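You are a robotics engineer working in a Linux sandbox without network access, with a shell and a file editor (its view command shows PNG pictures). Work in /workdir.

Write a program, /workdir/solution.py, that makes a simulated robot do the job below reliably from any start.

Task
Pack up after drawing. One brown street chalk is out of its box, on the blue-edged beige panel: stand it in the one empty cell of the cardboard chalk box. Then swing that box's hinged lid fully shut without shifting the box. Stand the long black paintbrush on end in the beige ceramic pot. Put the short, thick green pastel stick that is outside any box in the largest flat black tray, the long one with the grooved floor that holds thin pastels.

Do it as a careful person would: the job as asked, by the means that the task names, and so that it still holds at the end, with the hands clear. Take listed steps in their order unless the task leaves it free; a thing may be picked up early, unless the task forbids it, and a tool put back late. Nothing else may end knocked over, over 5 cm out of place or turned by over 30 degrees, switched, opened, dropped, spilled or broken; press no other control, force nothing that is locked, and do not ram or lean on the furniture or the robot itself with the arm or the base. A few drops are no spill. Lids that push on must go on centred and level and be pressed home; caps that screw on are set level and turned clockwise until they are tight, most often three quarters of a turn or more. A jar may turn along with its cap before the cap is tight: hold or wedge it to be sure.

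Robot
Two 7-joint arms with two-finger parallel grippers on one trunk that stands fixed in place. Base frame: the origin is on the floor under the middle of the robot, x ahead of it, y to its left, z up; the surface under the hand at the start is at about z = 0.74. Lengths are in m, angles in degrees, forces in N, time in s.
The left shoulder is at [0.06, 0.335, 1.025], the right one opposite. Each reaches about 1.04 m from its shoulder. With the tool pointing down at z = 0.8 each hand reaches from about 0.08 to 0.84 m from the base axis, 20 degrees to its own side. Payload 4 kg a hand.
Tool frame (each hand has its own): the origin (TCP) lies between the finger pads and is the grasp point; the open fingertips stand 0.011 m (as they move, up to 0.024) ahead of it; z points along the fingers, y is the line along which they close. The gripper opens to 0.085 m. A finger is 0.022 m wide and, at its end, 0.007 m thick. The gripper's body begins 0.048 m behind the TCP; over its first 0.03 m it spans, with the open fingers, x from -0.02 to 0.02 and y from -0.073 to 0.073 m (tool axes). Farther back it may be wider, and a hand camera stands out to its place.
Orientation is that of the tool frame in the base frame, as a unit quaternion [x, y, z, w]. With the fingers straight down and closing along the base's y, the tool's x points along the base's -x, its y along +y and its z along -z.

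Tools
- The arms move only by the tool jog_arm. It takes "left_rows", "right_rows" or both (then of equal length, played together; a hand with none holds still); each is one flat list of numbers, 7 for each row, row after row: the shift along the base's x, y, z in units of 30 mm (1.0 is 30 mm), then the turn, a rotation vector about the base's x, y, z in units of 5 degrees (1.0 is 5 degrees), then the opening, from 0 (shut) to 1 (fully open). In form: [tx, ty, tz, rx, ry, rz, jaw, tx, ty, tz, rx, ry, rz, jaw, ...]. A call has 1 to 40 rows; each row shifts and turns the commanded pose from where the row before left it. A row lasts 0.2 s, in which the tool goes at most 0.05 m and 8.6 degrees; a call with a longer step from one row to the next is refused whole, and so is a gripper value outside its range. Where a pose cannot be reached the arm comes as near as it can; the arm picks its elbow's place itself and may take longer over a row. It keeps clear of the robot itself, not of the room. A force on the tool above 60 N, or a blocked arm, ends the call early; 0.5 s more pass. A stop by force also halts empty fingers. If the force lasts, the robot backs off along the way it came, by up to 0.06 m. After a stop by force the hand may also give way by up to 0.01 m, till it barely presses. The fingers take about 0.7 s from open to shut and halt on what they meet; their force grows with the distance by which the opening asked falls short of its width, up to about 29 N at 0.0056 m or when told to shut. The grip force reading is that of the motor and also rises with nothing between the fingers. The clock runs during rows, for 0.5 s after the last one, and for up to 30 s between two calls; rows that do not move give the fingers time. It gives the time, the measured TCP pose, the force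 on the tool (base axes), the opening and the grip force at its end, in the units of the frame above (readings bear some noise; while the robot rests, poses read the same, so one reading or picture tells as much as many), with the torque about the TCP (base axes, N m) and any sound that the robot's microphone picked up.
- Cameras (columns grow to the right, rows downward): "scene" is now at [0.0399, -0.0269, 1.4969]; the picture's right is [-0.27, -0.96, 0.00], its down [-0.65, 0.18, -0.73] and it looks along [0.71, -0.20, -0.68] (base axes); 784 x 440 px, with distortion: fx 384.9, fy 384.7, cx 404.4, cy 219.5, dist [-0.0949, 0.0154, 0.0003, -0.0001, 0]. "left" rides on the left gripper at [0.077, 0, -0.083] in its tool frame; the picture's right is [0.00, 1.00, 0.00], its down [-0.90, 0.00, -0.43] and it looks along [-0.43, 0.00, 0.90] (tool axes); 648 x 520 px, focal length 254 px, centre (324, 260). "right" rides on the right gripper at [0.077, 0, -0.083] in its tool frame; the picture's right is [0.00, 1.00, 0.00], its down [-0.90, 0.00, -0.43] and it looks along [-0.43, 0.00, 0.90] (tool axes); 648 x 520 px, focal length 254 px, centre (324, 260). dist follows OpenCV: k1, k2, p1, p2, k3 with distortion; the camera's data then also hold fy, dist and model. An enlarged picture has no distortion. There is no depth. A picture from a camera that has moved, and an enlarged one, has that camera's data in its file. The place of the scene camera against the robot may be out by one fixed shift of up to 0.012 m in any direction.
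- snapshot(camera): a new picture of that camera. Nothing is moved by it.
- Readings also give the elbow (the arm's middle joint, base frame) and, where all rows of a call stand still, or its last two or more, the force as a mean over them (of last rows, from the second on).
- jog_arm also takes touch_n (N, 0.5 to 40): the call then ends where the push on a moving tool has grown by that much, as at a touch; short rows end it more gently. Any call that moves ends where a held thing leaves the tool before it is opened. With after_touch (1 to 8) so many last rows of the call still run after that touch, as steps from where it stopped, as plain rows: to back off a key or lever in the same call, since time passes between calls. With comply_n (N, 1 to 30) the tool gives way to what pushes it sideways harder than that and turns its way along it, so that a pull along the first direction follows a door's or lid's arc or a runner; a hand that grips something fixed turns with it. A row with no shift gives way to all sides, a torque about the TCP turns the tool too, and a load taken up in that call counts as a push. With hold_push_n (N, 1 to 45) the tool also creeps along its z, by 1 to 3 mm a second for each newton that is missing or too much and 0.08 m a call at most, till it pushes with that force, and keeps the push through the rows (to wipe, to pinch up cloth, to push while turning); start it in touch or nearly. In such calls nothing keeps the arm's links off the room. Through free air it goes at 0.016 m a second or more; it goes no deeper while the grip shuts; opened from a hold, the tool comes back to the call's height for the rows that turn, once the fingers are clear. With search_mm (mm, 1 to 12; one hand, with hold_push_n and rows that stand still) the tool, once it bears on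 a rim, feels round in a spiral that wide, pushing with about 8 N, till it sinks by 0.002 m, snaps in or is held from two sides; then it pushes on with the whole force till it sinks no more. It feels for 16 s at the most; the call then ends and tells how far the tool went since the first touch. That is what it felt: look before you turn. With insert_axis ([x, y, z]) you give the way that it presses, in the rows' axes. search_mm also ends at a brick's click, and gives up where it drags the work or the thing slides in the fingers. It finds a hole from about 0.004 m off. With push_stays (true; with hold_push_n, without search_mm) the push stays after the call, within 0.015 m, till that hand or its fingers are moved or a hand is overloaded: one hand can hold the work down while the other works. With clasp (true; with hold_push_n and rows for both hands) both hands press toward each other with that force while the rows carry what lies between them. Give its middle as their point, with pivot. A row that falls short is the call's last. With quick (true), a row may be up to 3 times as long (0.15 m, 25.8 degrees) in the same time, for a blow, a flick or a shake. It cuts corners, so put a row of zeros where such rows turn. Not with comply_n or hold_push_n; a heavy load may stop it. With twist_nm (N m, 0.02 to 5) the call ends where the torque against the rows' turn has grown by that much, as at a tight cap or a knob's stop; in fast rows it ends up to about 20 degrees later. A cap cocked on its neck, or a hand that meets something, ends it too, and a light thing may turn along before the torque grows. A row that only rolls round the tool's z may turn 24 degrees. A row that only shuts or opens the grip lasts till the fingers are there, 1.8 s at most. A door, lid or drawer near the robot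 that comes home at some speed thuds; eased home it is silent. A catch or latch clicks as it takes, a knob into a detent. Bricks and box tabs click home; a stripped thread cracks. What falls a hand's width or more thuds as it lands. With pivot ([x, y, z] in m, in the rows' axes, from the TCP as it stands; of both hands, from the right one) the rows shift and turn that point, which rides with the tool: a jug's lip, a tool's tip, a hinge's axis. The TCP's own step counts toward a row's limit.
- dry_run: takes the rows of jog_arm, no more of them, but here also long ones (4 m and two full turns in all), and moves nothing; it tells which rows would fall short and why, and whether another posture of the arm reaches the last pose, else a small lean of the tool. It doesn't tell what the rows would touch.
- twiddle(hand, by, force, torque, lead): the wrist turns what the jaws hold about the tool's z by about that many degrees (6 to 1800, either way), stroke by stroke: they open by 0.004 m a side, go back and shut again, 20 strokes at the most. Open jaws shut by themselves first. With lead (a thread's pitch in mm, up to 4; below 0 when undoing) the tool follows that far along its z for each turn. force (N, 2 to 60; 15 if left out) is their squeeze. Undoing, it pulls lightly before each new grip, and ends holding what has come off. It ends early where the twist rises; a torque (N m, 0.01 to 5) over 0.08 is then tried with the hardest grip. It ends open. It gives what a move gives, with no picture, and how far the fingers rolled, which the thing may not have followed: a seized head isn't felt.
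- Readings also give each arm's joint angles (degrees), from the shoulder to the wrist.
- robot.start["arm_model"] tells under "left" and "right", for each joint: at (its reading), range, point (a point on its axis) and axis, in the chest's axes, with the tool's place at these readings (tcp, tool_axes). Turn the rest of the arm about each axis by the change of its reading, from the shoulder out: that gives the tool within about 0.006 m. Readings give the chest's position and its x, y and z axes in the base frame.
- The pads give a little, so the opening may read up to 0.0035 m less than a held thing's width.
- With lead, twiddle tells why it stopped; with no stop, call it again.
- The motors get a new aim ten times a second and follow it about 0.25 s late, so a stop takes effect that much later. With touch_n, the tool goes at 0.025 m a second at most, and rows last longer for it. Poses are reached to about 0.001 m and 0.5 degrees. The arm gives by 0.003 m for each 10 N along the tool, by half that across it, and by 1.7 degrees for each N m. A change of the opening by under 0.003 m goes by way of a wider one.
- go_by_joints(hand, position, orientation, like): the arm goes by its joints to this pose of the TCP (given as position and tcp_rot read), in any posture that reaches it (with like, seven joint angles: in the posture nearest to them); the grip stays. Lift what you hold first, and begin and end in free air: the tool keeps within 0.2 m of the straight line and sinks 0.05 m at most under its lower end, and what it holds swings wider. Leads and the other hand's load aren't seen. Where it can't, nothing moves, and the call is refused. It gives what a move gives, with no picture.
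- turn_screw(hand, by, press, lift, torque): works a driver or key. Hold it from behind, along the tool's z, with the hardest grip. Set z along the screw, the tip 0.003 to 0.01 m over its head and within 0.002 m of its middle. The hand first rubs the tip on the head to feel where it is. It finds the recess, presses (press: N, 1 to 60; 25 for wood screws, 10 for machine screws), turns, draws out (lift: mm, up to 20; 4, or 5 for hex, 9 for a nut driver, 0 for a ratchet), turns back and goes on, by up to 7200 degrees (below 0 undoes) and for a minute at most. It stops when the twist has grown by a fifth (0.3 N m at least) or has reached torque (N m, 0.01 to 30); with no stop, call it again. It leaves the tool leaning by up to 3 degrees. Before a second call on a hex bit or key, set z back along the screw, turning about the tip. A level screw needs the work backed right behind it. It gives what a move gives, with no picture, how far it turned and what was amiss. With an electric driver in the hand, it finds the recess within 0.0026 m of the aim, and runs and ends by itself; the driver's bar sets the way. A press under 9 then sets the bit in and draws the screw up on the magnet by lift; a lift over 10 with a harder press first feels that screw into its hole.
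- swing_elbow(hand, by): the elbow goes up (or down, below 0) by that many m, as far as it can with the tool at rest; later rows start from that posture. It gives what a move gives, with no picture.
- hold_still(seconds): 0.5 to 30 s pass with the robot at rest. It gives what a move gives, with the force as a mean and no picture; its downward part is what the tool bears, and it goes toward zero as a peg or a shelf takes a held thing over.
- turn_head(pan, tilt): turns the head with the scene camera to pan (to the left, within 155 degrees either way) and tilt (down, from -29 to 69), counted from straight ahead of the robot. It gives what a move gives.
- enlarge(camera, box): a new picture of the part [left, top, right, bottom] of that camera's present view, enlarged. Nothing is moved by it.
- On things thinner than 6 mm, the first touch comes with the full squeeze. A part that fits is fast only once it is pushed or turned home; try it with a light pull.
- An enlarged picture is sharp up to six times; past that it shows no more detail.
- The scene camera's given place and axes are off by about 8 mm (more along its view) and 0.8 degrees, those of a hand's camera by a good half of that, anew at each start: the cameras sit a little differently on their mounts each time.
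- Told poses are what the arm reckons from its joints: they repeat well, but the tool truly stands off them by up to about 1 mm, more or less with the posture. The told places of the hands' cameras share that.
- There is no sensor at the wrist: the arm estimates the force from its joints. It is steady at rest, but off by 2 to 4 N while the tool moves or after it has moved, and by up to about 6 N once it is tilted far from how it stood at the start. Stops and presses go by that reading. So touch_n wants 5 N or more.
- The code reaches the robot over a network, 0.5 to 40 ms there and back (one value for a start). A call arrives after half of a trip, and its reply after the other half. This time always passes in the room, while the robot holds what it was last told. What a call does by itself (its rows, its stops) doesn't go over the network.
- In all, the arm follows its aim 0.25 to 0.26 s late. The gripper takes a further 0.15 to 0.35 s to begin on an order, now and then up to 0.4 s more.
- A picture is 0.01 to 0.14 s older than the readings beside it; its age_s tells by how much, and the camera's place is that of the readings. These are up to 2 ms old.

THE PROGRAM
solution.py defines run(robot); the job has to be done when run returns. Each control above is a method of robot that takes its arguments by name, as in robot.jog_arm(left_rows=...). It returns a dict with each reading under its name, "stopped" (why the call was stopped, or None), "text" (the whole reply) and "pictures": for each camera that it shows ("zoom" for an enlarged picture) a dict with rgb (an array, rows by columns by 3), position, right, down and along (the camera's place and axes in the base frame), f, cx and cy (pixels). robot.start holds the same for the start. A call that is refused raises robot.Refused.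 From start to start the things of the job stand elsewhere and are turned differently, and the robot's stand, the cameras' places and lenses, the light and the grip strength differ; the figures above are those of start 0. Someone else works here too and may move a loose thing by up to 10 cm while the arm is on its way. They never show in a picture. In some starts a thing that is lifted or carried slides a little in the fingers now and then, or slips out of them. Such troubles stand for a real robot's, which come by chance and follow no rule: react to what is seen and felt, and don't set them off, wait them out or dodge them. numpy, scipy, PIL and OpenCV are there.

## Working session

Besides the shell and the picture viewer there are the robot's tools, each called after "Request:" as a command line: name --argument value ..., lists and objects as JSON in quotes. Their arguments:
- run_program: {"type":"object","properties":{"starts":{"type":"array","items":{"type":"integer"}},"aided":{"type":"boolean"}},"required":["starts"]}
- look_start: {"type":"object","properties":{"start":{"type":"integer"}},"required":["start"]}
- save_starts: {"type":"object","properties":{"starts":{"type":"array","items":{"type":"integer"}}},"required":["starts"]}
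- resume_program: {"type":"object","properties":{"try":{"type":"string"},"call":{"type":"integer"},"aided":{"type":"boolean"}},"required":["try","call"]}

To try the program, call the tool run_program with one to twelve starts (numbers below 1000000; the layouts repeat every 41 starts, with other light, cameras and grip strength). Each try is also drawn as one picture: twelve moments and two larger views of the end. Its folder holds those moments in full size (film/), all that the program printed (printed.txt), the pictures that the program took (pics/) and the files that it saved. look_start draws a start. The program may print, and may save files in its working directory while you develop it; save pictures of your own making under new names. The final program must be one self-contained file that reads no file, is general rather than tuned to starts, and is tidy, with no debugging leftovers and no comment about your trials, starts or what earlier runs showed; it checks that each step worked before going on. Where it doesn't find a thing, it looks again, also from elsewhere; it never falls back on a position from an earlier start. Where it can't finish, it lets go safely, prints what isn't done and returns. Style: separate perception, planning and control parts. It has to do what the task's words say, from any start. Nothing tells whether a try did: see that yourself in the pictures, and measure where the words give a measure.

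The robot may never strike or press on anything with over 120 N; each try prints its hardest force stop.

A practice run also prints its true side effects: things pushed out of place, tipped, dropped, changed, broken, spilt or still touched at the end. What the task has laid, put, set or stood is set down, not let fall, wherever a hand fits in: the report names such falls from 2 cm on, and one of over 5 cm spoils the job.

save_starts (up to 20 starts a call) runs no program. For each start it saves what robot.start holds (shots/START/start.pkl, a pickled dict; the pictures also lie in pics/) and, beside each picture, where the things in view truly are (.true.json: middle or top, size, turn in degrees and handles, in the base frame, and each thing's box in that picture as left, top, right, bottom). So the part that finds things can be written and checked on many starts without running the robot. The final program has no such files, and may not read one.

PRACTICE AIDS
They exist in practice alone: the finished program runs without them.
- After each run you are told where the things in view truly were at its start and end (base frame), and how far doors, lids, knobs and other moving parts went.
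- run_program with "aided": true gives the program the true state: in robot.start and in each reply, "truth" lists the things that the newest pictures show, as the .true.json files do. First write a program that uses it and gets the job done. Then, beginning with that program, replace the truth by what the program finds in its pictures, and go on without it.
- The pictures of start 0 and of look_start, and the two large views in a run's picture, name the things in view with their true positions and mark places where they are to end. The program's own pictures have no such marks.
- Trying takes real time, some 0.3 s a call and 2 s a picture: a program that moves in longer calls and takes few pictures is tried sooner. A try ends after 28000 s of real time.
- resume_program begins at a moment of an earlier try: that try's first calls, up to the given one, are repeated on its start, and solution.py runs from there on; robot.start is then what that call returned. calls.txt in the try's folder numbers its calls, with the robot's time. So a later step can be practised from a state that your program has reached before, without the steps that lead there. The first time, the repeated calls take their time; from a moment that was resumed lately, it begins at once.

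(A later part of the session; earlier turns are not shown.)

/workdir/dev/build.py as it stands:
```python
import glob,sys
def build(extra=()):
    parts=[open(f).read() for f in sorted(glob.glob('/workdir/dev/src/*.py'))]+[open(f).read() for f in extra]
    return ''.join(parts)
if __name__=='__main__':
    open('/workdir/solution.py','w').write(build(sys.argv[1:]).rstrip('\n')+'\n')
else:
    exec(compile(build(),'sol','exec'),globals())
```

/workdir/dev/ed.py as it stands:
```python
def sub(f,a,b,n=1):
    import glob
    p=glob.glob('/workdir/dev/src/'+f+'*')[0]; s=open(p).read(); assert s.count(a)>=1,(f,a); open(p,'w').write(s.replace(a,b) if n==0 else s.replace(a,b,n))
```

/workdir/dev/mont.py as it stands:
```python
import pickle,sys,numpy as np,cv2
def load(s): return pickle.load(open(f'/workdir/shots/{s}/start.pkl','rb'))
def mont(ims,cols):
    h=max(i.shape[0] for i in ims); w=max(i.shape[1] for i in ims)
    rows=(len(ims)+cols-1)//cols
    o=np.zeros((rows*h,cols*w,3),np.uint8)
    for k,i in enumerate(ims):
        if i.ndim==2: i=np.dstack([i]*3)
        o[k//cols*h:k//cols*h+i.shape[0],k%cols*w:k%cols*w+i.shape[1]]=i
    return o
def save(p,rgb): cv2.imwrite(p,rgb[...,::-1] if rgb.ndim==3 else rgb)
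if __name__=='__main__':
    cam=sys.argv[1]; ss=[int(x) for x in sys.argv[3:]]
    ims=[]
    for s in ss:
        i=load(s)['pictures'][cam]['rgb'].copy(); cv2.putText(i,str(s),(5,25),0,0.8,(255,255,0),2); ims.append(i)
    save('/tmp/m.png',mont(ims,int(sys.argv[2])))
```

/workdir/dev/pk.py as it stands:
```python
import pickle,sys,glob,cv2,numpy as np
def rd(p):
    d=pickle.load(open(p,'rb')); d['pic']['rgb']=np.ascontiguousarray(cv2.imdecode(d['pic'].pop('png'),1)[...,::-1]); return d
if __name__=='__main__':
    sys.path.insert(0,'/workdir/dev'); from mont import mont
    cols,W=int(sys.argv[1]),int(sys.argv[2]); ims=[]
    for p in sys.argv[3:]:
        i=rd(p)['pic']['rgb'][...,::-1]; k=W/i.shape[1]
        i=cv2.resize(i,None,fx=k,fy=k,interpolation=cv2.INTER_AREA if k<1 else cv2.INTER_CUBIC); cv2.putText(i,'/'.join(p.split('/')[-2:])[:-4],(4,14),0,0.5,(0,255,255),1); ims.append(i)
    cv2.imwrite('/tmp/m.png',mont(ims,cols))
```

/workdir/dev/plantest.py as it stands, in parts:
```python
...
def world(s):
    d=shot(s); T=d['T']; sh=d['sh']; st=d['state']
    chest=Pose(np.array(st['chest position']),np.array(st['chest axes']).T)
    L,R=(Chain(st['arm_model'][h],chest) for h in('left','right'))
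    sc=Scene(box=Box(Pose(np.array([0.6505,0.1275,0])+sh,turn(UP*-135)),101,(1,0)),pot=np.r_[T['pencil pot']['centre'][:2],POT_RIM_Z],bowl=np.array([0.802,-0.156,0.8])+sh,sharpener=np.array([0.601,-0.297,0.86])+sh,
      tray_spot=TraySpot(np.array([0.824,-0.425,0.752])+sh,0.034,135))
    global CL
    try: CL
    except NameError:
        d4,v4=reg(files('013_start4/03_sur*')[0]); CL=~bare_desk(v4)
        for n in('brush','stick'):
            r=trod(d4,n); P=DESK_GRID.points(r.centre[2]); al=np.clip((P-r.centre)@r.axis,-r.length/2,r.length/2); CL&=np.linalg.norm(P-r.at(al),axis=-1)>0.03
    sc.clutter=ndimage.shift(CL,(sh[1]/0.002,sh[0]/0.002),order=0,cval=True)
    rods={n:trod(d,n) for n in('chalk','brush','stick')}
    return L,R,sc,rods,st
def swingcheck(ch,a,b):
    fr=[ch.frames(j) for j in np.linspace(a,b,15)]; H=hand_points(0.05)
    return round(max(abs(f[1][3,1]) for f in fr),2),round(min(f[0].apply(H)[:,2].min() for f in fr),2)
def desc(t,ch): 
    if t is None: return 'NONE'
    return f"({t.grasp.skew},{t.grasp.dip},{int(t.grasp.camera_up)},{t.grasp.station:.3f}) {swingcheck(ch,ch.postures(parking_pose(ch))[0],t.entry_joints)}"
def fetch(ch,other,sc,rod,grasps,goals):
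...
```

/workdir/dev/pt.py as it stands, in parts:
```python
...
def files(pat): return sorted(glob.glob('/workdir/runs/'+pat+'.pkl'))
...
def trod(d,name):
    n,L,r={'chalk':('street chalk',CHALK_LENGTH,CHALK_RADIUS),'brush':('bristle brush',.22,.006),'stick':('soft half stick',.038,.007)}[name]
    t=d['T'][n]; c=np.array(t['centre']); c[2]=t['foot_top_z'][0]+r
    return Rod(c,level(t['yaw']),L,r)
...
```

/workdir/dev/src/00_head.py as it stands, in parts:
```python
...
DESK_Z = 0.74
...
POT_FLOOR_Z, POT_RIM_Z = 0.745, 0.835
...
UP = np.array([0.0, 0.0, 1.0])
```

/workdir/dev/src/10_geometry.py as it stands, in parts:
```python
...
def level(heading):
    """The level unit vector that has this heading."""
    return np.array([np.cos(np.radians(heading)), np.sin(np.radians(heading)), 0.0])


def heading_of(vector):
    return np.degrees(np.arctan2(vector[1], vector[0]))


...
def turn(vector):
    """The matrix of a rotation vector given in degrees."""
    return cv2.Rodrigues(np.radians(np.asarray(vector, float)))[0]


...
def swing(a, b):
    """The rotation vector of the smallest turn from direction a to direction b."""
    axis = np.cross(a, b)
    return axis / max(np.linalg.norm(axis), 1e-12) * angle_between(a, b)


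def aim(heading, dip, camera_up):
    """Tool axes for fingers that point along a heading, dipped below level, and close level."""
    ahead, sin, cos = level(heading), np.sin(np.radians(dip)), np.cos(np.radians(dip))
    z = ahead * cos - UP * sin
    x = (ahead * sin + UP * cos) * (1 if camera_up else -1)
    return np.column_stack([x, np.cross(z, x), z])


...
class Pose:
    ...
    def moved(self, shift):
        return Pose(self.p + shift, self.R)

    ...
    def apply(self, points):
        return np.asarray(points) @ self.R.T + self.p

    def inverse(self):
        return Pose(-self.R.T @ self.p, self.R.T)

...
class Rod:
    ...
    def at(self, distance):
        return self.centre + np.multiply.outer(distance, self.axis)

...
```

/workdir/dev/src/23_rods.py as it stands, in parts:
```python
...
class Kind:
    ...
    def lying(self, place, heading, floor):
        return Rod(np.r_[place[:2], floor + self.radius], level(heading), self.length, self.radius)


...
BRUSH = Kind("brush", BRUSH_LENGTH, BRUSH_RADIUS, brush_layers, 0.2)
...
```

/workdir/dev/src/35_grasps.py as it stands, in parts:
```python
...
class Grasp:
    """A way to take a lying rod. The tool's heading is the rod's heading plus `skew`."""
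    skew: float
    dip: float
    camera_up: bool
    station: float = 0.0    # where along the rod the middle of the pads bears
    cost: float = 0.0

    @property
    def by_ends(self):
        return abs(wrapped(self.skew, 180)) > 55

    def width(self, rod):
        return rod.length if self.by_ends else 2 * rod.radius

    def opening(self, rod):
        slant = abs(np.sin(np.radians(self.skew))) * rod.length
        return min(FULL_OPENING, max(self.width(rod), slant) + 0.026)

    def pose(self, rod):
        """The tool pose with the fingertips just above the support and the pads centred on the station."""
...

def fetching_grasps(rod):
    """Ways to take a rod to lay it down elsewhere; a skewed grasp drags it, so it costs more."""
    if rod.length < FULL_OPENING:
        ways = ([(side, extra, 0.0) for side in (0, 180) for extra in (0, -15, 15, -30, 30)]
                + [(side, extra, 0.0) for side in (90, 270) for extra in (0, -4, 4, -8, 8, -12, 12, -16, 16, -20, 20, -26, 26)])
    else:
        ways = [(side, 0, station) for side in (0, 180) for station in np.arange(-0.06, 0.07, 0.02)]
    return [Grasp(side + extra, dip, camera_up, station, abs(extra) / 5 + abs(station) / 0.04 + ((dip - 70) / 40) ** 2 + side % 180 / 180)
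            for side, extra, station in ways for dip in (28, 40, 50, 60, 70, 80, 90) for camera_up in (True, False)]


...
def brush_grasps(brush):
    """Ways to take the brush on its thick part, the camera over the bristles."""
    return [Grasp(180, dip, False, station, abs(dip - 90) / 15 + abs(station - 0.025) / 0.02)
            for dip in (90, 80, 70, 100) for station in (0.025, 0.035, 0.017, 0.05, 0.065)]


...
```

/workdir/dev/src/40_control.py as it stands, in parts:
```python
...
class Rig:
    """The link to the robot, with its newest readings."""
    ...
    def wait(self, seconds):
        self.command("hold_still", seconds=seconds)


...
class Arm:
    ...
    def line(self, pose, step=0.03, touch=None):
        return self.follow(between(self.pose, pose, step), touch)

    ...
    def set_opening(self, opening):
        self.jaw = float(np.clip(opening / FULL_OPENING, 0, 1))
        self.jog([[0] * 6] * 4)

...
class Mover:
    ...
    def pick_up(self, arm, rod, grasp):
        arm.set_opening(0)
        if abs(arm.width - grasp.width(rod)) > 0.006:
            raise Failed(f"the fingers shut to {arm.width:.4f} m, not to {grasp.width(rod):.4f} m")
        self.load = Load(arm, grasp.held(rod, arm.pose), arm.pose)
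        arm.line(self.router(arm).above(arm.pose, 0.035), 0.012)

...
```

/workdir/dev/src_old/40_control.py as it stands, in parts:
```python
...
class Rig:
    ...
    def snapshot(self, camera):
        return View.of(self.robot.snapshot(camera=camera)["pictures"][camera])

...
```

```bash
cd /workdir/runs/016_start12; awk '/stand_chalk/{f=1} f' log.txt | cut -c1-170 | sed 's/STOP.*/STOP/'; echo; grep -A12 "seek_pot" ../016_start2/log.txt | head -24 | cut -c1-170; grep END ../016_start2/log.txt
```

```text
[133 c61 p23]  stand_chalk -> None cpu16
[143 c64 p23]   TRUE street chalk [0.642, 0.178, 0.778] -84.0 90 
[143 c64 p23]   TRUE chalk box lid [0.7, 0.078, 0.875] 101.1 
[143 c64 p24]  survey -> None 
[143 c65 p25]   fit_box -> (V, Box([0.6502 0.1279] h-45.51 lid100.0 (1, 0)), 0.934) 
[143 c65 p25]   measure_lid -> (99.000, 0.405) 
[143 c65 p25]   empty_cells -> () 
[143 c65 p25]  box_is_full -> True 
[159 c69 p25]   guarded False miss [-0.4  0.1 -0.8] at [0.7191 0.0491 0.9295] w 0.0
[167 c70 p25]   guarded False miss [ 0.  -0.5 -0.1] at [0.613  0.157  0.8651] w 0.0
[175 c71 p25]   STOP
[175 c71 p25]   guarded True miss [-0.6  0.3  7.5] at [0.6102 0.16   0.8433] w 0.0
[175 c71 p25]  shut_lid -> None 
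[188 c75 p25]   TRUE street chalk [0.642, 0.178, 0.778] -87.0 90 
[188 c75 p25]   TRUE chalk box lid [0.649, 0.129, 0.816] -0.0 
[188 c75 p26]  survey -> None 
[188 c76 p27]   measure_lid -> (0.000, 0.578) 
[188 c76 p27]   empty_cells -> ((0, 0), (0, 1), (0, 2), (0, 3), (1, 0), (1, 1)) 
[188 c76 p27]  lid_is_shut -> True 
[188 c78 p29]    pot_near -> [ 0.965 -0.264  0.835] 
[188 c78 p29]   seek_pot -> [ 0.965 -0.264  0.835] 
[188 c80 p31]    measure_lying -> None 
[188 c81 p32]    measure_lying -> Rod([ 0.7048 -0.0913  0.746 ] h35.6 t0.0) 
[188 c81 p32]   seek_rod -> Rod([ 0.7048 -0.0913  0.746 ] h35.6 t0.0) cpu5
[201 c84 p32]    TRUE sanding paddle [0.659, -0.037, 0.743] -132.0 0 
[201 c84 p32]    TRUE shavings tray [0.592, -0.288, 0.765] -135.0 0 
[201 c84 p32]    TRUE water bowl [0.799, -0.156, 0.771] -135.0 0 
[201 c84 p33]    fit_camera_to_fingers -> (V, 0.879) 
[201 c84 p33]   calibrate -> True 
[208 c88 p33]     TRUE hard pastel [0.883, -0.372, 0.751] -45.0 0 
[208 c88 p33]     TRUE square pastel [1.005, -0.409, 0.757] -43.0 0 
[208 c88 p34]    pot_near -> [ 0.964 -0.264  0.835] 
[208 c89 p35]    pot_near -> [ 0.965 -0.264  0.835] 
[208 c89 p35]   measure_pot -> None 
[208 c89 p35]   plan_transfer -> None 
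[208 c89 p35]   plan_transfer -> Grasp(0,60,True,-0.040) j[ 43.  33.  49.  79. -48.  59.  51.] goal[ 0.4872 -0.1206  0.768 ] 
[217 c94 p36]    measure_lying -> Rod([ 0.7037 -0.0946  0.746 ] h38.1 t0.0) 
[217 c94 p36]   look_at_rod -> Rod([ 0.7037 -0.0946  0.746 ] h38.1 t0.0) 
[219 c96 p37]    measure_lying -> Rod([ 0.7061 -0.0934  0.746 ] h38.8 t0.0) 
[219 c96 p37]   look_at_rod -> Rod([ 0.7061 -0.0934  0.746 ] h38.8 t0.0) 
[222 c97 p37]    guarded False miss [ 0.9 -0.6 -0.2] at [ 0.672  -0.1221  0.7678] w 0.0381
[222 c98 p38]    measure_lying -> Rod([ 0.7061 -0.0922  0.746 ] h38.8 t0.0) 
[222 c98 p38]   straddle -> True 
[226 c100 p38]   pick_up -> None 
[230 c102 p38]     guarded False miss [1.1 0.2 0.2] at [ 0.4883 -0.1204  0.7762] w 0.0081
[233 c103 p38]     STOP
[233 c103 p38]     guarded True miss [0.4 0.5 8.2] at [ 0.4876 -0.1201  0.7682] w 0.0081
[233 c103 p38]    lower -> None 
[236 c105 p38]   set_down -> Rod([ 0.5195 -0.0905  0.7455] h43.1 t0.2) 
[236 c106 p38]    TRUE bristle brush [0.516, -0.092, 0.746] 44.0 0 tool[ 4.1 -1.5 74.1] w0.0201
[236 c106 p38]    TRUE hard pastel [0.779, -0.444, 0.751] -45.0 0 
[236 c106 p39]    measure_lying -> Rod([ 0.5196 -0.0893  0.746 ] h44.9 t0.0) 
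[236 c106 p39]   look_at_rod -> Rod([ 0.5196 -0.0893  0.746 ] h44.9 t0.0) 
[236 c106 p39]   plan_transfer -> Grasp(180,90,False,0.025) j[ 47.  36.  39.  61. -22.  90.  31.] goal[ 0.9786 -0.2628  0.9899] 
[247 c111 p40]    measure_lying -> Rod([ 0.5174 -0.0915  0.746 ] h44.9 t0.0) 
[247 c111 p40]   look_at_rod -> Rod([ 0.5174 -0.0915  0.746 ] h44.9 t0.0) 
[249 c113 p41]    measure_lying -> Rod([ 0.5163 -0.0914  0.746 ] h44.9 t0.0) 
[249 c113 p41]   look_at_rod -> Rod([ 0.5163 -0.0914  0.746 ] h44.9 t0.0) 
[253 c114 p41]    guarded False miss [-1.  -0.4 -0.6] at [ 0.533  -0.0742  0.7651] w 0.0381
[253 c115 p42]    measure_lying -> Rod([ 0.5164 -0.0913  0.746 ] h44.9 t0.0) 
[253 c115 p42]   straddle -> True 
[257 c117 p42]   pick_up -> None 
[264 c119 p42]    TRUE bristle brush [0.991, -0.262, 0.959] 2.0 73 tool[-25.5  -0.   19.7] w0.0123
[264 c119 p42]    TRUE square pastel [1.072, -0.342, 0.757] -45.0 0 
[264 c119 p43]   pot_near -> [ 0.964 -0.264  0.835] 
[269 c120 p43]    guarded False miss [-0.7 -0.2 -0.4] at [ 0.9777 -0.2631  0.8867] w 0.0123
[272 c121 p43]    STOP
[272 c121 p43]    guarded True miss [0.8 0.6 8.5] at [ 0.9792 -0.2623  0.8796] w 0.0123
[272 c121 p43]   lower -> None 
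[275 c123 p43]  stand_brush -> None cpu18
[283 c126 p43]   TRUE bristle brush [0.993, -0.258, 0.839] 6.0 57 
[283 c126 p44]  survey -> None 
[283 c127 p45]   black_in_pot -> 0.168 
[283 c127 p45]  brush_is_in_pot -> True 
[283 c129 p47]    measure_lying -> Rod([0.5176 0.0147 0.747 ] h132.0 t0.0) 
[283 c129 p47]   seek_rod -> Rod([0.5176 0.0147 0.747 ] h132.0 t0.0) 
[283 c131 p49]    find_tray_spot -> TraySpot(middle=array([ 0.843, -0.585,  0.752]), room=np.float64(0.021095023109728987), groove_heading=np.float64(135.3188591834224)) 
[283 c132 p50]    find_tray_spot -> TraySpot(middle=array([ 0.803, -0.429,  0.752]), room=np.float64(0.023345235059857503), groove_heading=np.float64(134.94962494196034))
[283 c133 p51]    find_tray_spot -> TraySpot(middle=array([ 0.819, -0.427,  0.752]), room=np.float64(0.03405877273185281), groove_heading=np.float64(135.4001559346564)) 
[283 c134 p52]    find_tray_spot -> TraySpot(middle=array([ 0.597, -0.354,  0.752]), room=np.float64(0.007615773105863909), groove_heading=np.float64(122.46764174870775))
[283 c135 p53]    find_tray_spot -> TraySpot(middle=array([ 0.818, -0.427,  0.752]), room=np.float64(0.03466987164671943), groove_heading=np.float64(135.11095042779766)) 
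[283 c135 p53]   seek_tray_spot -> TraySpot(middle=array([ 0.818, -0.427,  0.752]), room=np.float64(0.03466987164671943), groove_heading=np.float64(135.11095042779766)) 
[283 c135 p53]   plan_transfer -> Grasp(0,70,True,0.000) j[ 21.  42. -13.  48. -11.  94. 100.] goal[ 0.8145 -0.429   0.78  ] 
[297 c139 p54]    measure_lying -> Rod([0.5157 0.0143 0.747 ] h132.0 t0.0) 
[297 c139 p54]   look_at_rod -> Rod([0.5157 0.0143 0.747 ] h132.0 t0.0) 
[298 c141 p55]    measure_lying -> Rod([0.5148 0.014  0.747 ] h132.0 t0.0) 
[298 c141 p55]   look_at_rod -> Rod([0.5148 0.014  0.747 ] h132.0 t0.0) 
[301 c142 p55]    guarded False miss [-0.5  0.1 -0. ] at [0.517  0.0111 0.768 ] w 0.0399
[301 c143 p56]    measure_lying -> Rod([0.5144 0.0141 0.747 ] h132.0 t0.0) 
[301 c143 p56]   straddle -> True 
[304 c145 p56]   pick_up -> None 
[312 c147 p56]     guarded False miss [-0.4  1.1 -0.5] at [ 0.8141 -0.4279  0.7875] w 0.0141
[314 c148 p56]     STOP
[314 c148 p56]     guarded True miss [0.5 0.3 8.8] at [ 0.815  -0.4287  0.7808] w 0.0141
[314 c148 p56]    lower -> None 
[317 c150 p56]   set_down -> Rod([ 0.8177 -0.4272  0.7585] h30.1 t0.1) 
[317 c150 p56]  put_stick -> None cpu5
[323 c153 p56]   TRUE soft half stick [0.815, -0.428, 0.759] 30.0 0 
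[323 c153 p56]   TRUE slotted pastel tray [0.938, -0.541, 0.752] -136.0 
[323 c153 p57]  survey -> None 
[323 c154 p58]   measure_lying -> Rod([ 0.8147 -0.4298  0.759 ] h30.0 t0.0) 
[323 c154 p58]  stick_is_in_tray -> True 
[323 c154 p58]  END {'pot': array([ 0.966, -0.268,  0.835]), 'bowl': array([ 0.796, -0.154,  0.8  ]), 'sharpener': array([ 0.6006, -0.2975,  0.862 ]), 'tray_spot': TraySp

[179 c78 p29]   seek_pot -> [ 0.968 -0.211  0.835] 
[179 c80 p31]    measure_lying -> None 
[179 c81 p32]    measure_lying -> Rod([ 0.7195 -0.0901  0.746 ] h-131.9 t0.0) 
[179 c81 p32]   seek_rod -> Rod([ 0.7195 -0.0901  0.746 ] h-131.9 t0.0) cpu5
[192 c84 p32]    TRUE sanding paddle [0.659, -0.037, 0.743] -132.0 0 
[192 c84 p32]    TRUE chalk box [0.65, 0.127, 0.777] -135.0 0 
[192 c84 p32]    TRUE electric pencil sharpener [0.601, -0.297, 0.801] -135.0 0 
[192 c84 p32]    TRUE shavings tray [0.592, -0.288, 0.765] -135.0 0 
[192 c84 p32]    TRUE water bowl [0.799, -0.156, 0.771] -135.0 0 
[192 c84 p33]    fit_camera_to_fingers -> (V, 0.871) 
[192 c84 p33]   calibrate -> True 
[199 c88 p33]     TRUE hard pastel [0.883, -0.372, 0.751] -45.0 0 
[199 c88 p33]     TRUE square pastel [1.022, -0.392, 0.757] -45.0 0 
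--
[205 c95 p39]   seek_pot -> [ 0.968 -0.211  0.835] 
[205 c97 p41]    measure_lying -> None 
[205 c98 p42]    measure_lying -> Rod([ 0.7195 -0.0901  0.746 ] h-131.9 t0.0) 
[205 c98 p42]   seek_rod -> Rod([ 0.7195 -0.0901  0.746 ] h-131.9 t0.0) cpu5
[218 c101 p43]    pot_near -> [ 0.968 -0.211  0.835] 
[218 c102 p44]    pot_near -> [ 0.968 -0.211  0.835] 
[218 c102 p44]   measure_pot -> None 
[218 c102 p44]   plan_transfer -> None 
[218 c102 p44]   plan_transfer -> None 
[218 c102 p44]   plan_transfer -> None 
[300 c159 p77]  END {'pot': array([ 0.972, -0.212,  0.835]), 'bowl': array([ 0.8  , -0.156,  0.8  ]), 'sharpener': array([ 0.6062, -0.2993,  0.862 ]), 'tray_spot': TraySpot(middle=array([ 0.826, -0.428,  0.752]), room=np.float64(0.03405877273185281), groove_heading=np.float64(135.52780762522048)), 'brush_top': None}
```

View /workdir/runs/016_start12/film.png

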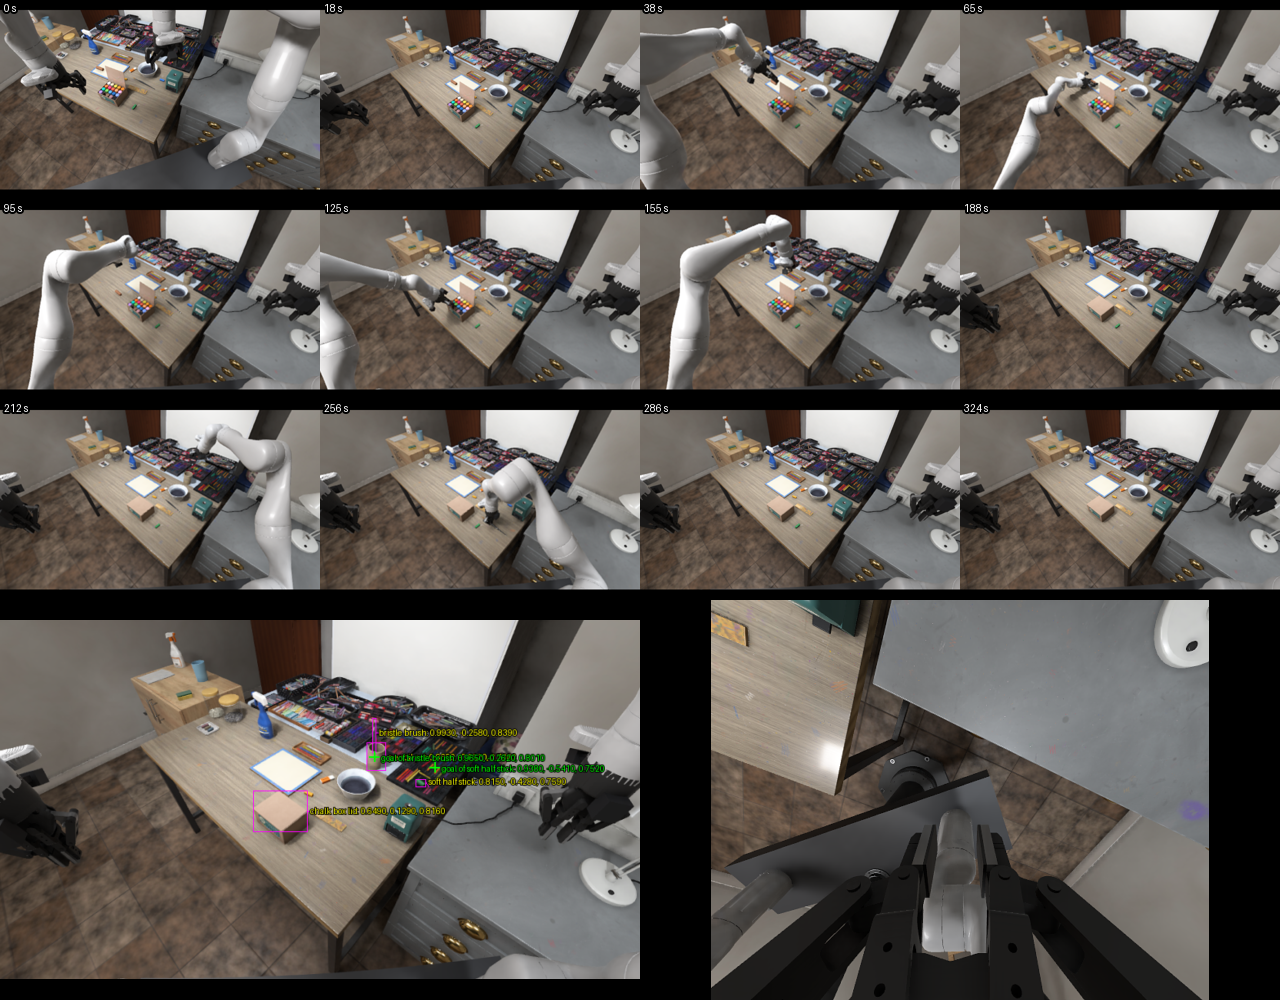

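```bash
cd /workdir/dev; python3 - <<'EOF'
from pt import *
d=rd(files('016_start12/5[0-9]*')[-1]); print({k:(v.get('centre',v.get('top')),v.get('size'),v.get('foot_top_z')) for k,v in d['T'].items()})
from ed import sub
sub('35','''    cost: float = 0.0

    @property
    def by_ends''','''    cost: float = 0.0
    spare: float = 0.026    # how much wider than the rod the fingers open

    @property
    def by_ends''')
sub('35','max(self.width(rod), slant) + 0.026)','max(self.width(rod), slant) + self.spare)')
sub('35','np.arange(-0.06, 0.07, 0.02)]','np.arange(-0.09, 0.1, 0.015)]')
sub('35','''def fetching_grasps(rod):''','''def also_narrow(grasps):
    """The grasps, and at a cost the same with the fingers barely open, for tight places."""
    return [*grasps, *(replace(grasp, spare=0.013, cost=grasp.cost + 0.8) for grasp in grasps)]


def fetching_grasps(rod):''')
sub('35','''    return [Grasp(side + extra, dip, camera_up, station, abs(extra) / 5 + abs(station) / 0.04 + ((dip - 70) / 40) ** 2 + side % 180 / 180)
            for side, extra, station in ways for dip in (28, 40, 50, 60, 70, 80, 90) for camera_up in (True, False)]
''','''    return also_narrow([Grasp(side + extra, dip, camera_up, station,
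                              abs(extra) / 5 + abs(station) / 0.04 + ((dip - 70) / 40) ** 2 + side % 180 / 180)
                        for side, extra, station in ways for dip in (28, 40, 50, 60, 70, 80, 90) for camera_up in (True, False)])
''')
sub('35','''    return [Grasp(180, dip, False, station, abs(dip - 90) / 15 + abs(station - 0.025) / 0.02)
            for dip in (90, 80, 70, 100) for station in (0.025, 0.035, 0.017, 0.05, 0.065)]''','''    return also_narrow([Grasp(180, dip, False, station, abs(dip - 90) / 15 + abs(station - 0.025) / 0.02)
                        for dip in (90, 80, 70, 100) for station in (0.025, 0.035, 0.017, 0.05, 0.065)])''')
sub('40','if abs(arm.width - grasp.width(rod)) > 0.006:','if not -0.009 < arm.width - grasp.width(rod) < 0.006:')
EOF
sed -i 's/return round(max(abs(f\[1\]\[3,1\]) for f in fr),2),round(min(f\[0\].apply(H)\[:,2\].min() for f in fr),2)/a,b=max(abs(f[1][3,1]) for f in fr),min(f[0].apply(H)[:,2].min() for f in fr); return "" if a<0.5 and b>0.96 else f"SWING {a:.2f} {b:.2f}"/; s/{t.grasp.station:.3f})/{t.grasp.station:.3f},{t.grasp.spare})/; s/0.802,-0.156,0.8/0.799,-0.156,0.8/' plantest.py
export OMP_NUM_THREADS=1 OPENBLAS_NUM_THREADS=1; (python3 plantest.py 0 b 2 12 15; python3 plantest.py 0.1 cbs $(seq 0 11)) > /tmp/a.txt 2>&1 & python3 plantest.py 0.1 cbs $(seq 12 26) > /tmp/b.txt 2>&1; wait; cat /tmp/a.txt /tmp/b.txt
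```

```text
{'street chalk': ([0.642, 0.178, 0.778], [0.071, 0.025, 0.025], [0.743, 0.814]), 'empty cell of the chalk box': ([0.641, 0.178, 0.743], [0.028, 0.027], None), 'chalk box lid': ([0.649, 0.129, 0.816], None, None), 'bristle brush': ([0.993, -0.258, 0.839], [0.22, 0.012, 0.012], [0.744, 0.935]), 'pencil pot': ([0.965, -0.262, 0.788], [0.074, 0.072, 0.095], [0.74, 0.835]), 'soft half stick': ([0.815, -0.428, 0.759], [0.038, 0.014, 0.014], [0.752, 0.766]), 'slotted pastel tray': ([0.938, -0.541, 0.752], [0.23, 0.444], None), 'electric pencil sharpener': ([0.601, -0.297, 0.801], [0.092, 0.1, 0.122], [0.74, 0.862]), 'sanded pastel panel': ([0.948, 0.134, 0.744], [0.26, 0.2, 0.009], [0.74, 0.749]), 'blunt pastel pencil': ([1.047, 0.035, 0.749], [0.15, 0.008, 0.008], [0.745, 0.753]), 'pencil tray': ([1.063, 0.019, 0.748], [0.19, 0.075, 0.016], [0.74, 0.756]), 'large blending stump': ([1.081, 0.001, 0.75], [0.125, 0.011, 0.011], [0.745, 0.756]), 'fixative spray': ([1.243, 0.253, 0.852], [0.099, 0.052, 0.225], [0.74, 0.965]), 'eraser': ([0.873, -0.046, 0.746], [0.062, 0.022, 0.012], [0.74, 0.752]), 'chalk box': ([0.651, 0.127, 0.777], [0.152, 0.118, 0.074], [0.74, 0.814]), 'sanding paddle': ([0.659, -0.037, 0.743], [0.15, 0.034, 0.007], [0.74, 0.747]), 'shavings tray': ([0.592, -0.288, 0.765], [0.07, 0.106, 0.038], [0.746, 0.784]), 'water bowl': ([0.799, -0.156, 0.771], [0.15, 0.146, 0.061], [0.74, 0.801]), 'hard pastel': ([0.779, -0.444, 0.751], [0.045, 0.007, 0.007], [0.747, 0.754]), 'square pastel': ([1.072, -0.342, 0.757], [0.035, 0.014, 0.014], [0.75, 0.764])}
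2 brush relay(180,80,1,0.075,0.026)  [ 0.52 -0.09] then (180,90,0,0.025,0.026)  2s
12 brush relay(0,60,1,-0.045,0.026)  [ 0.52 -0.09] then (180,90,0,0.025,0.026)  3s
15 brush relay(0,90,1,-0.045,0.026)  [ 0.52 -0.09] then (180,90,0,0.025,0.026)  4s
0 chalk[0.96 0.29] relay(94,28,1,0.000,0.026)  [0.88 0.36] then (180,35.0,1,0.027,0.026)  2s | brush relay(0,80,1,0.090,0.026)  [ 0.52 -0.09] then (180,90,0,0.025,0.026)  2s | stick (180,70,1,0.000,0.026)  5s
1 chalk[1.04 0.19] relay(116,28,1,0.000,0.026)  [0.88 0.36] then (180,35.0,1,0.027,0.026)  4s | brush RELAY-OTHERNONE 4s | stick (270,80,1,0.000,0.013)  2s
2 chalk[0.95 0.27] relay(90,28,1,0.000,0.026)  [0.85 0.33] then (180,35.0,1,0.027,0.026)  7s | brush RELAY-OTHERNONE 7s | stick (0,70,1,0.000,0.026)  2s
3 chalk[1.01 0.22] relay(102,28,1,0.000,0.026)  [0.88 0.3 ] then (180,35.0,1,0.027,0.026)  3s | brush (180,90,0,0.025,0.026)  0s | stick (0,70,1,0.000,0.026)  2s
4 chalk[0.87 0.21] relay(90,60,1,0.000,0.026)  [0.85 0.33] then (180,35.0,1,0.027,0.026)  3s | brush (180,90,0,0.025,0.013)  7s | stick (0,70,1,0.000,0.026)  1s
5 chalk[1.   0.13] relay(102,28,1,0.000,0.026)  [0.85 0.33] then (180,35.0,1,0.027,0.026)  7s | brush (180,90,0,0.025,0.026)  1s | stick (180,70,1,0.000,0.026)  2s
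6 chalk[0.93 0.27] relay(90,40,1,0.000,0.026)  [0.85 0.33] then (180,35.0,1,0.027,0.026)  5s | brush (180,90,0,0.065,0.026)  3s | stick (180,70,1,0.000,0.026)  1s
7 chalk[1.03 0.17] relay(116,28,1,0.000,0.026)  [0.88 0.36] then (180,35.0,1,0.027,0.026)  6s | brush (180,80,0,0.025,0.013)  2s | stick RELAY-OTHERNONE 2s
8 chalk[1.03 0.21] relay(110,28,1,0.000,0.026)  [0.88 0.36] then (180,35.0,1,0.027,0.026)  3s | brush RELAY-OTHERNONE 5s | stick (180,70,1,0.000,0.026)  7s
9 chalk[0.95 0.3 ] relay(90,28,1,0.000,0.026)  [0.88 0.36] then (180,35.0,1,0.027,0.026)  7s | brush RELAY-OTHERNONE 3s | stick (270,70,1,0.000,0.013)  1s
10 chalk[0.99 0.31] relay(102,28,1,0.000,0.026)  [0.88 0.36] then (180,35.0,1,0.027,0.026)  3s | brush (180,80,0,0.025,0.013)  2s | stick (180,70,1,0.000,0.026)  2s
11 chalk[0.92 0.21] relay(90,40,1,0.000,0.026)  [0.85 0.33] then (180,35.0,1,0.027,0.026)  3s | brush (180,90,0,0.025,0.026)  3s | stick (270,70,1,0.000,0.026)  1s
12 chalk[1.02 0.19] relay(106,28,1,0.000,0.026)  [0.88 0.36] then (180,35.0,1,0.027,0.026)  7s | brush relay(0,40,1,-0.045,0.026)  [ 0.49 -0.06] then (180,90,0,0.025,0.026)  4s | stick (270,70,1,0.000,0.026)  2s
13 chalk[1.03 0.07] RELAY-OTHERNONE 2s | brush (180,90,0,0.035,0.013)  1s | stick (0,70,1,0.000,0.026)  11s
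14 chalk[0.91 0.21] relay(90,50,1,0.000,0.026)  [0.88 0.24] then (180,35.0,1,0.027,0.026)  3s | brush RELAY-OTHERNONE 3s | stick (0,70,1,0.000,0.026)  2s
15 chalk[1.   0.14] relay(102,28,1,0.000,0.026)  [0.85 0.33] then (180,35.0,1,0.027,0.026)  8s | brush RELAY-OTHERNONE 3s | stick (90,70,1,0.000,0.013)  2s
16 chalk[0.9  0.24] relay(90,50,1,0.000,0.026)  [0.85 0.33] then (180,35.0,1,0.027,0.026)  3s | brush (180,90,0,0.065,0.026)  1s | stick RELAY-OTHERNONE 3s
17 chalk[1.02 0.29] relay(110,28,1,0.000,0.026)  [0.88 0.36] then (180,35.0,1,0.027,0.026)  7s | brush (180,90,0,0.065,0.026)  0s | stick (0,70,1,0.000,0.026)  2s
18 chalk[0.96 0.15] relay(90,28,1,0.000,0.026)  [0.85 0.33] then (180,35.0,1,0.027,0.026)  3s | brush (180,90,0,0.035,0.026)  1s | stick (90,80,1,0.000,0.013)  16s
19 chalk[1.03 0.18] relay(110,28,1,0.000,0.026)  [0.88 0.36] then (180,35.0,1,0.027,0.026)  7s | brush RELAY-OTHERNONE 20s | stick (0,70,1,0.000,0.026)  2s
20 chalk[0.95 0.26] relay(90,28,1,0.000,0.026)  [0.88 0.39] then (180,35.0,1,0.027,0.026)  4s | brush (180,90,0,0.025,0.026)  1s | stick (0,70,1,0.000,0.026)  2s
21 chalk[0.9  0.16] relay(90,50,1,0.000,0.026)  [0.85 0.33] then (180,35.0,1,0.027,0.026)  3s | brush (180,90,0,0.025,0.026)  1s | stick RELAY-OTHERNONE 2s
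22 chalk[0.99 0.27] relay(98,28,1,0.000,0.026)  [0.88 0.36] then (180,35.0,1,0.027,0.026)  3s | brush relay(180,80,1,0.000,0.026)  [ 0.52 -0.09] then (180,90,0,0.025,0.026)  2s | stick (180,50,1,0.000,0.026)  3s
23 chalk[0.92 0.08] relay(90,40,1,0.000,0.026)  [0.88 0.24] then (180,35.0,1,0.027,0.026)  3s | brush (180,90,0,0.065,0.013)  0s | stick (0,70,1,0.000,0.026)  2s
24 chalk[0.92 0.25] relay(90,40,1,0.000,0.026)  [0.85 0.33] then (180,35.0,1,0.027,0.026)  2s | brush (180,90,0,0.025,0.026)  1s | stick (0,70,1,0.000,0.026)  4s
25 chalk[1.02 0.21] relay(106,28,1,0.000,0.026)  [0.88 0.36] then (180,35.0,1,0.027,0.026)  3s | brush (180,90,0,0.025,0.026)  0s | stick RELAY-OTHERNONE 14s
26 chalk[0.98 0.21] relay(94,28,1,0.000,0.026)  [0.88 0.24] then (180,35.0,1,0.027,0.026)  3s | brush RELAY-OTHERNONE 7s | stick (0,70,1,0.000,0.026)  6s
```

```bash
cd /workdir/dev; cat > t.py <<'EOF'
from plantest import *
for s,n in((1,'brush'),(2,'brush'),(7,'stick'),(8,'brush'),(9,'brush'),(13,'chalk'),(14,'brush'),(15,'brush'),(16,'stick'),(19,'brush'),(21,'stick'),(25,'stick'),(26,'brush')):
    L,R,sc,rods,st=world(s); rng=np.random.default_rng(s)
    for r in rods.values(): r.centre=r.centre+0.1*rng.uniform(0.4,1)*level(rng.uniform(0,360))
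    r=rods[n]; P=r.at(np.linspace(-.5,.5,30)*r.length); loc=abs(sc.box.pose.inverse().apply(P))[:,:2]-[.075,.058]
    dbox=(np.linalg.norm(np.maximum(loc,0),axis=1)+np.minimum(loc.max(1),0)).min()
    print(s,n,r.centre[:2].round(3),round(heading_of(r.axis)),'box',round(dbox,3),'bowl',(np.linalg.norm((P-sc.bowl)[:,:2],axis=1).min()-.075).round(3),'sharp',(np.linalg.norm((P-sc.sharpener)[:,:2],axis=1).min()-.05).round(3))
EOF
python3 t.py
```

```text
1 brush [ 0.725 -0.114] -132 box 0.16 bowl 0.007 sharp 0.062
2 brush [ 0.792 -0.041] -133 box 0.158 bowl 0.008 sharp 0.161
7 stick [ 0.601 -0.233] -67 box 0.254 bowl 0.138 sharp -0.004
8 brush [ 0.693 -0.156] -132 box 0.168 bowl 0.003 sharp 0.011
9 brush [ 0.692 -0.174] -132 box 0.179 bowl -0.008 sharp -0.006
13 chalk [1.025 0.07 ] -135 box 0.257 bowl 0.263 sharp 0.524
14 brush [ 0.731 -0.233] -132 box 0.199 bowl -0.029 sharp 0.027
15 brush [ 0.74  -0.108] 41 box 0.174 bowl -0.001 sharp 0.079
16 stick [0.6   0.048] -55 box 0.014 bowl 0.192 sharp 0.28
19 brush [ 0.56  -0.007] 30 box -0.002 bowl 0.174 sharp 0.221
21 stick [0.58  0.058] -10 box 0.014 bowl 0.215 sharp 0.301
25 stick [0.604 0.033] -99 box 0.01 bowl 0.185 sharp 0.26
26 brush [ 0.669 -0.213] -132 box 0.14 bowl 0.031 sharp 0.023
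```

```bash
cd /workdir/dev; cat > exp1.py <<'EOF'

np.set_printoptions(suppress=True, precision=4)
def run(robot):
    rig=Rig(robot); arm=rig.right; arm.jaw=0.0
    held=Grasp(180,90,False,0.025).held(BRUSH.lying(np.array([.5,0,0]),0,DESK_Z)); pot=np.array([0.9645,-0.263,0.835]); heading=heading_of(arm.pose.R[:,2])
    def pose(off,lean,gap):
        R = aim(heading, lean, True)
        shaft = UP * np.cos(np.radians(lean)) + level(heading) * np.sin(np.radians(lean))
        R = turn(swing(R @ held.axis, shaft)) @ R
        return Pose(np.r_[pot[:2], POT_FLOOR_Z + gap] + off * level(heading) - R @ held.at(-held.length / 2), R)
    def true(tag):
        for t in robot.snapshot(camera='scene')['truth']:
            if t['name'] in('bristle brush','pencil pot'): print(tag,t['name'],t['centre'],t['yaw'],t['tilt'],end='; ')
        print()
    for off,lean in TRIALS:
        arm.line(pose(off-0.006,lean,0.008),0.01,5); arm.line(pose(off-0.006,lean,0.003),0.002,5); arm.line(pose(off,lean,0.003),0.002)
        print(arm.line(pose(off,lean,-0.008),0.0015,5)); true('down')
        arm.set_opening(arm.width+0.012); arm.line(arm.pose.moved(-0.08*arm.pose.R[:,2]),0.015); true('free'); rig.wait(20); true('later')
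TRIALS=[(0.008,11.5)]
EOF
python3 build.py exp1.py
```

```text
(no output)
```

Request:
resume_program --try "016_start12" --call 118 --aided true

```text
start 12: the program ran to its end; ended at 298 s after 10 calls; force stops 0; side effects: none; picture: runs/017_start12/film.png
truly, at the start (base frame, m): street chalk middle [0.969, 0.212, 0.761], turned -135.0 degrees; empty cell of the chalk box top [0.641, 0.178, 0.743], turned -135.0 degrees; chalk box lid middle [0.7, 0.078, 0.875], turned to 101.0 degrees (shut 0.0, open 112.0); bristle brush middle [0.702, -0.095, 0.746], turned 38.0 degrees; pencil pot middle [0.965, -0.262, 0.788], turned -116.0 degrees; soft half stick middle [0.518, 0.013, 0.747], turned 130.0 degrees; slotted pastel tray top [0.938, -0.541, 0.752], turned -135.0 degrees; electric pencil sharpener middle [0.601, -0.297, 0.801], turned -135.0 degrees; street chalk middle [0.579, 0.116, 0.778], turned -149.0 degrees; street chalk middle [0.6, 0.136, 0.778], turned -149.0 degrees; street chalk middle [0.621, 0.157, 0.778], turned -149.0 degrees; street chalk middle [0.599, 0.096, 0.778], turned -149.0 degrees; street chalk middle [0.62, 0.116, 0.778], turned -149.0 degrees; street chalk middle [0.641, 0.137, 0.778], turned -149.0 degrees; street chalk middle [0.619, 0.076, 0.778], turned -149.0 degrees; street chalk middle [0.662, 0.199, 0.778], turned -149.0 degrees
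truly, at the end (base frame, m): street chalk middle [0.642, 0.178, 0.778], turned -87.0 degrees; empty cell of the chalk box top [0.642, 0.178, 0.743], turned -135.0 degrees; chalk box lid middle [0.649, 0.129, 0.816], turned to -0.0 degrees (shut 0.0, open 112.0); bristle brush middle [0.995, -0.26, 0.852], turned 2.0 degrees; pencil pot middle [0.965, -0.262, 0.788], turned -116.0 degrees; soft half stick middle [0.518, 0.013, 0.747], turned 130.0 degrees; slotted pastel tray top [0.938, -0.541, 0.752], turned -135.0 degrees; hard pastel middle [0.883, -0.372, 0.751], turned -45.0 degrees; hard pastel middle [0.875, -0.379, 0.751], turned -45.0 degrees; hard pastel middle [0.866, -0.387, 0.751], turned -45.0 degrees; hard pastel middle [0.874, -0.409, 0.757], turned 132.0 degrees; water bowl middle [0.799, -0.156, 0.771], turned -135.0 degrees; hard pastel middle [0.864, -0.414, 0.756], turned 133.0 degrees; square pastel middle [1.022, -0.392, 0.757], turned -45.0 degrees; square pastel middle [1.038, -0.375, 0.757], turned -45.0 degrees; square pastel middle [1.005, -0.409, 0.757], turned -43.0 degrees
truly, parts that move: chalk box lid turns from 0 (shut) to 112 (open) degrees: 101 at the start, -0 to 101.1 on the way, -0 at the end; fixative spray trigger turns from 0 (shut) to 20 (open) degrees: -0 at the start, -0 to -0 on the way, -0 at the end
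True
down bristle brush [0.994, -0.26, 0.853] 2.0 77; down pencil pot [0.965, -0.262, 0.788] -116.0 0; 
free bristle brush [0.995, -0.26, 0.852] 2.0 76; free pencil pot [0.965, -0.262, 0.788] -116.0 0; 
later bristle brush [0.995, -0.26, 0.852] 2.0 76; later pencil pot [0.965, -0.262, 0.788] -116.0 0;
```

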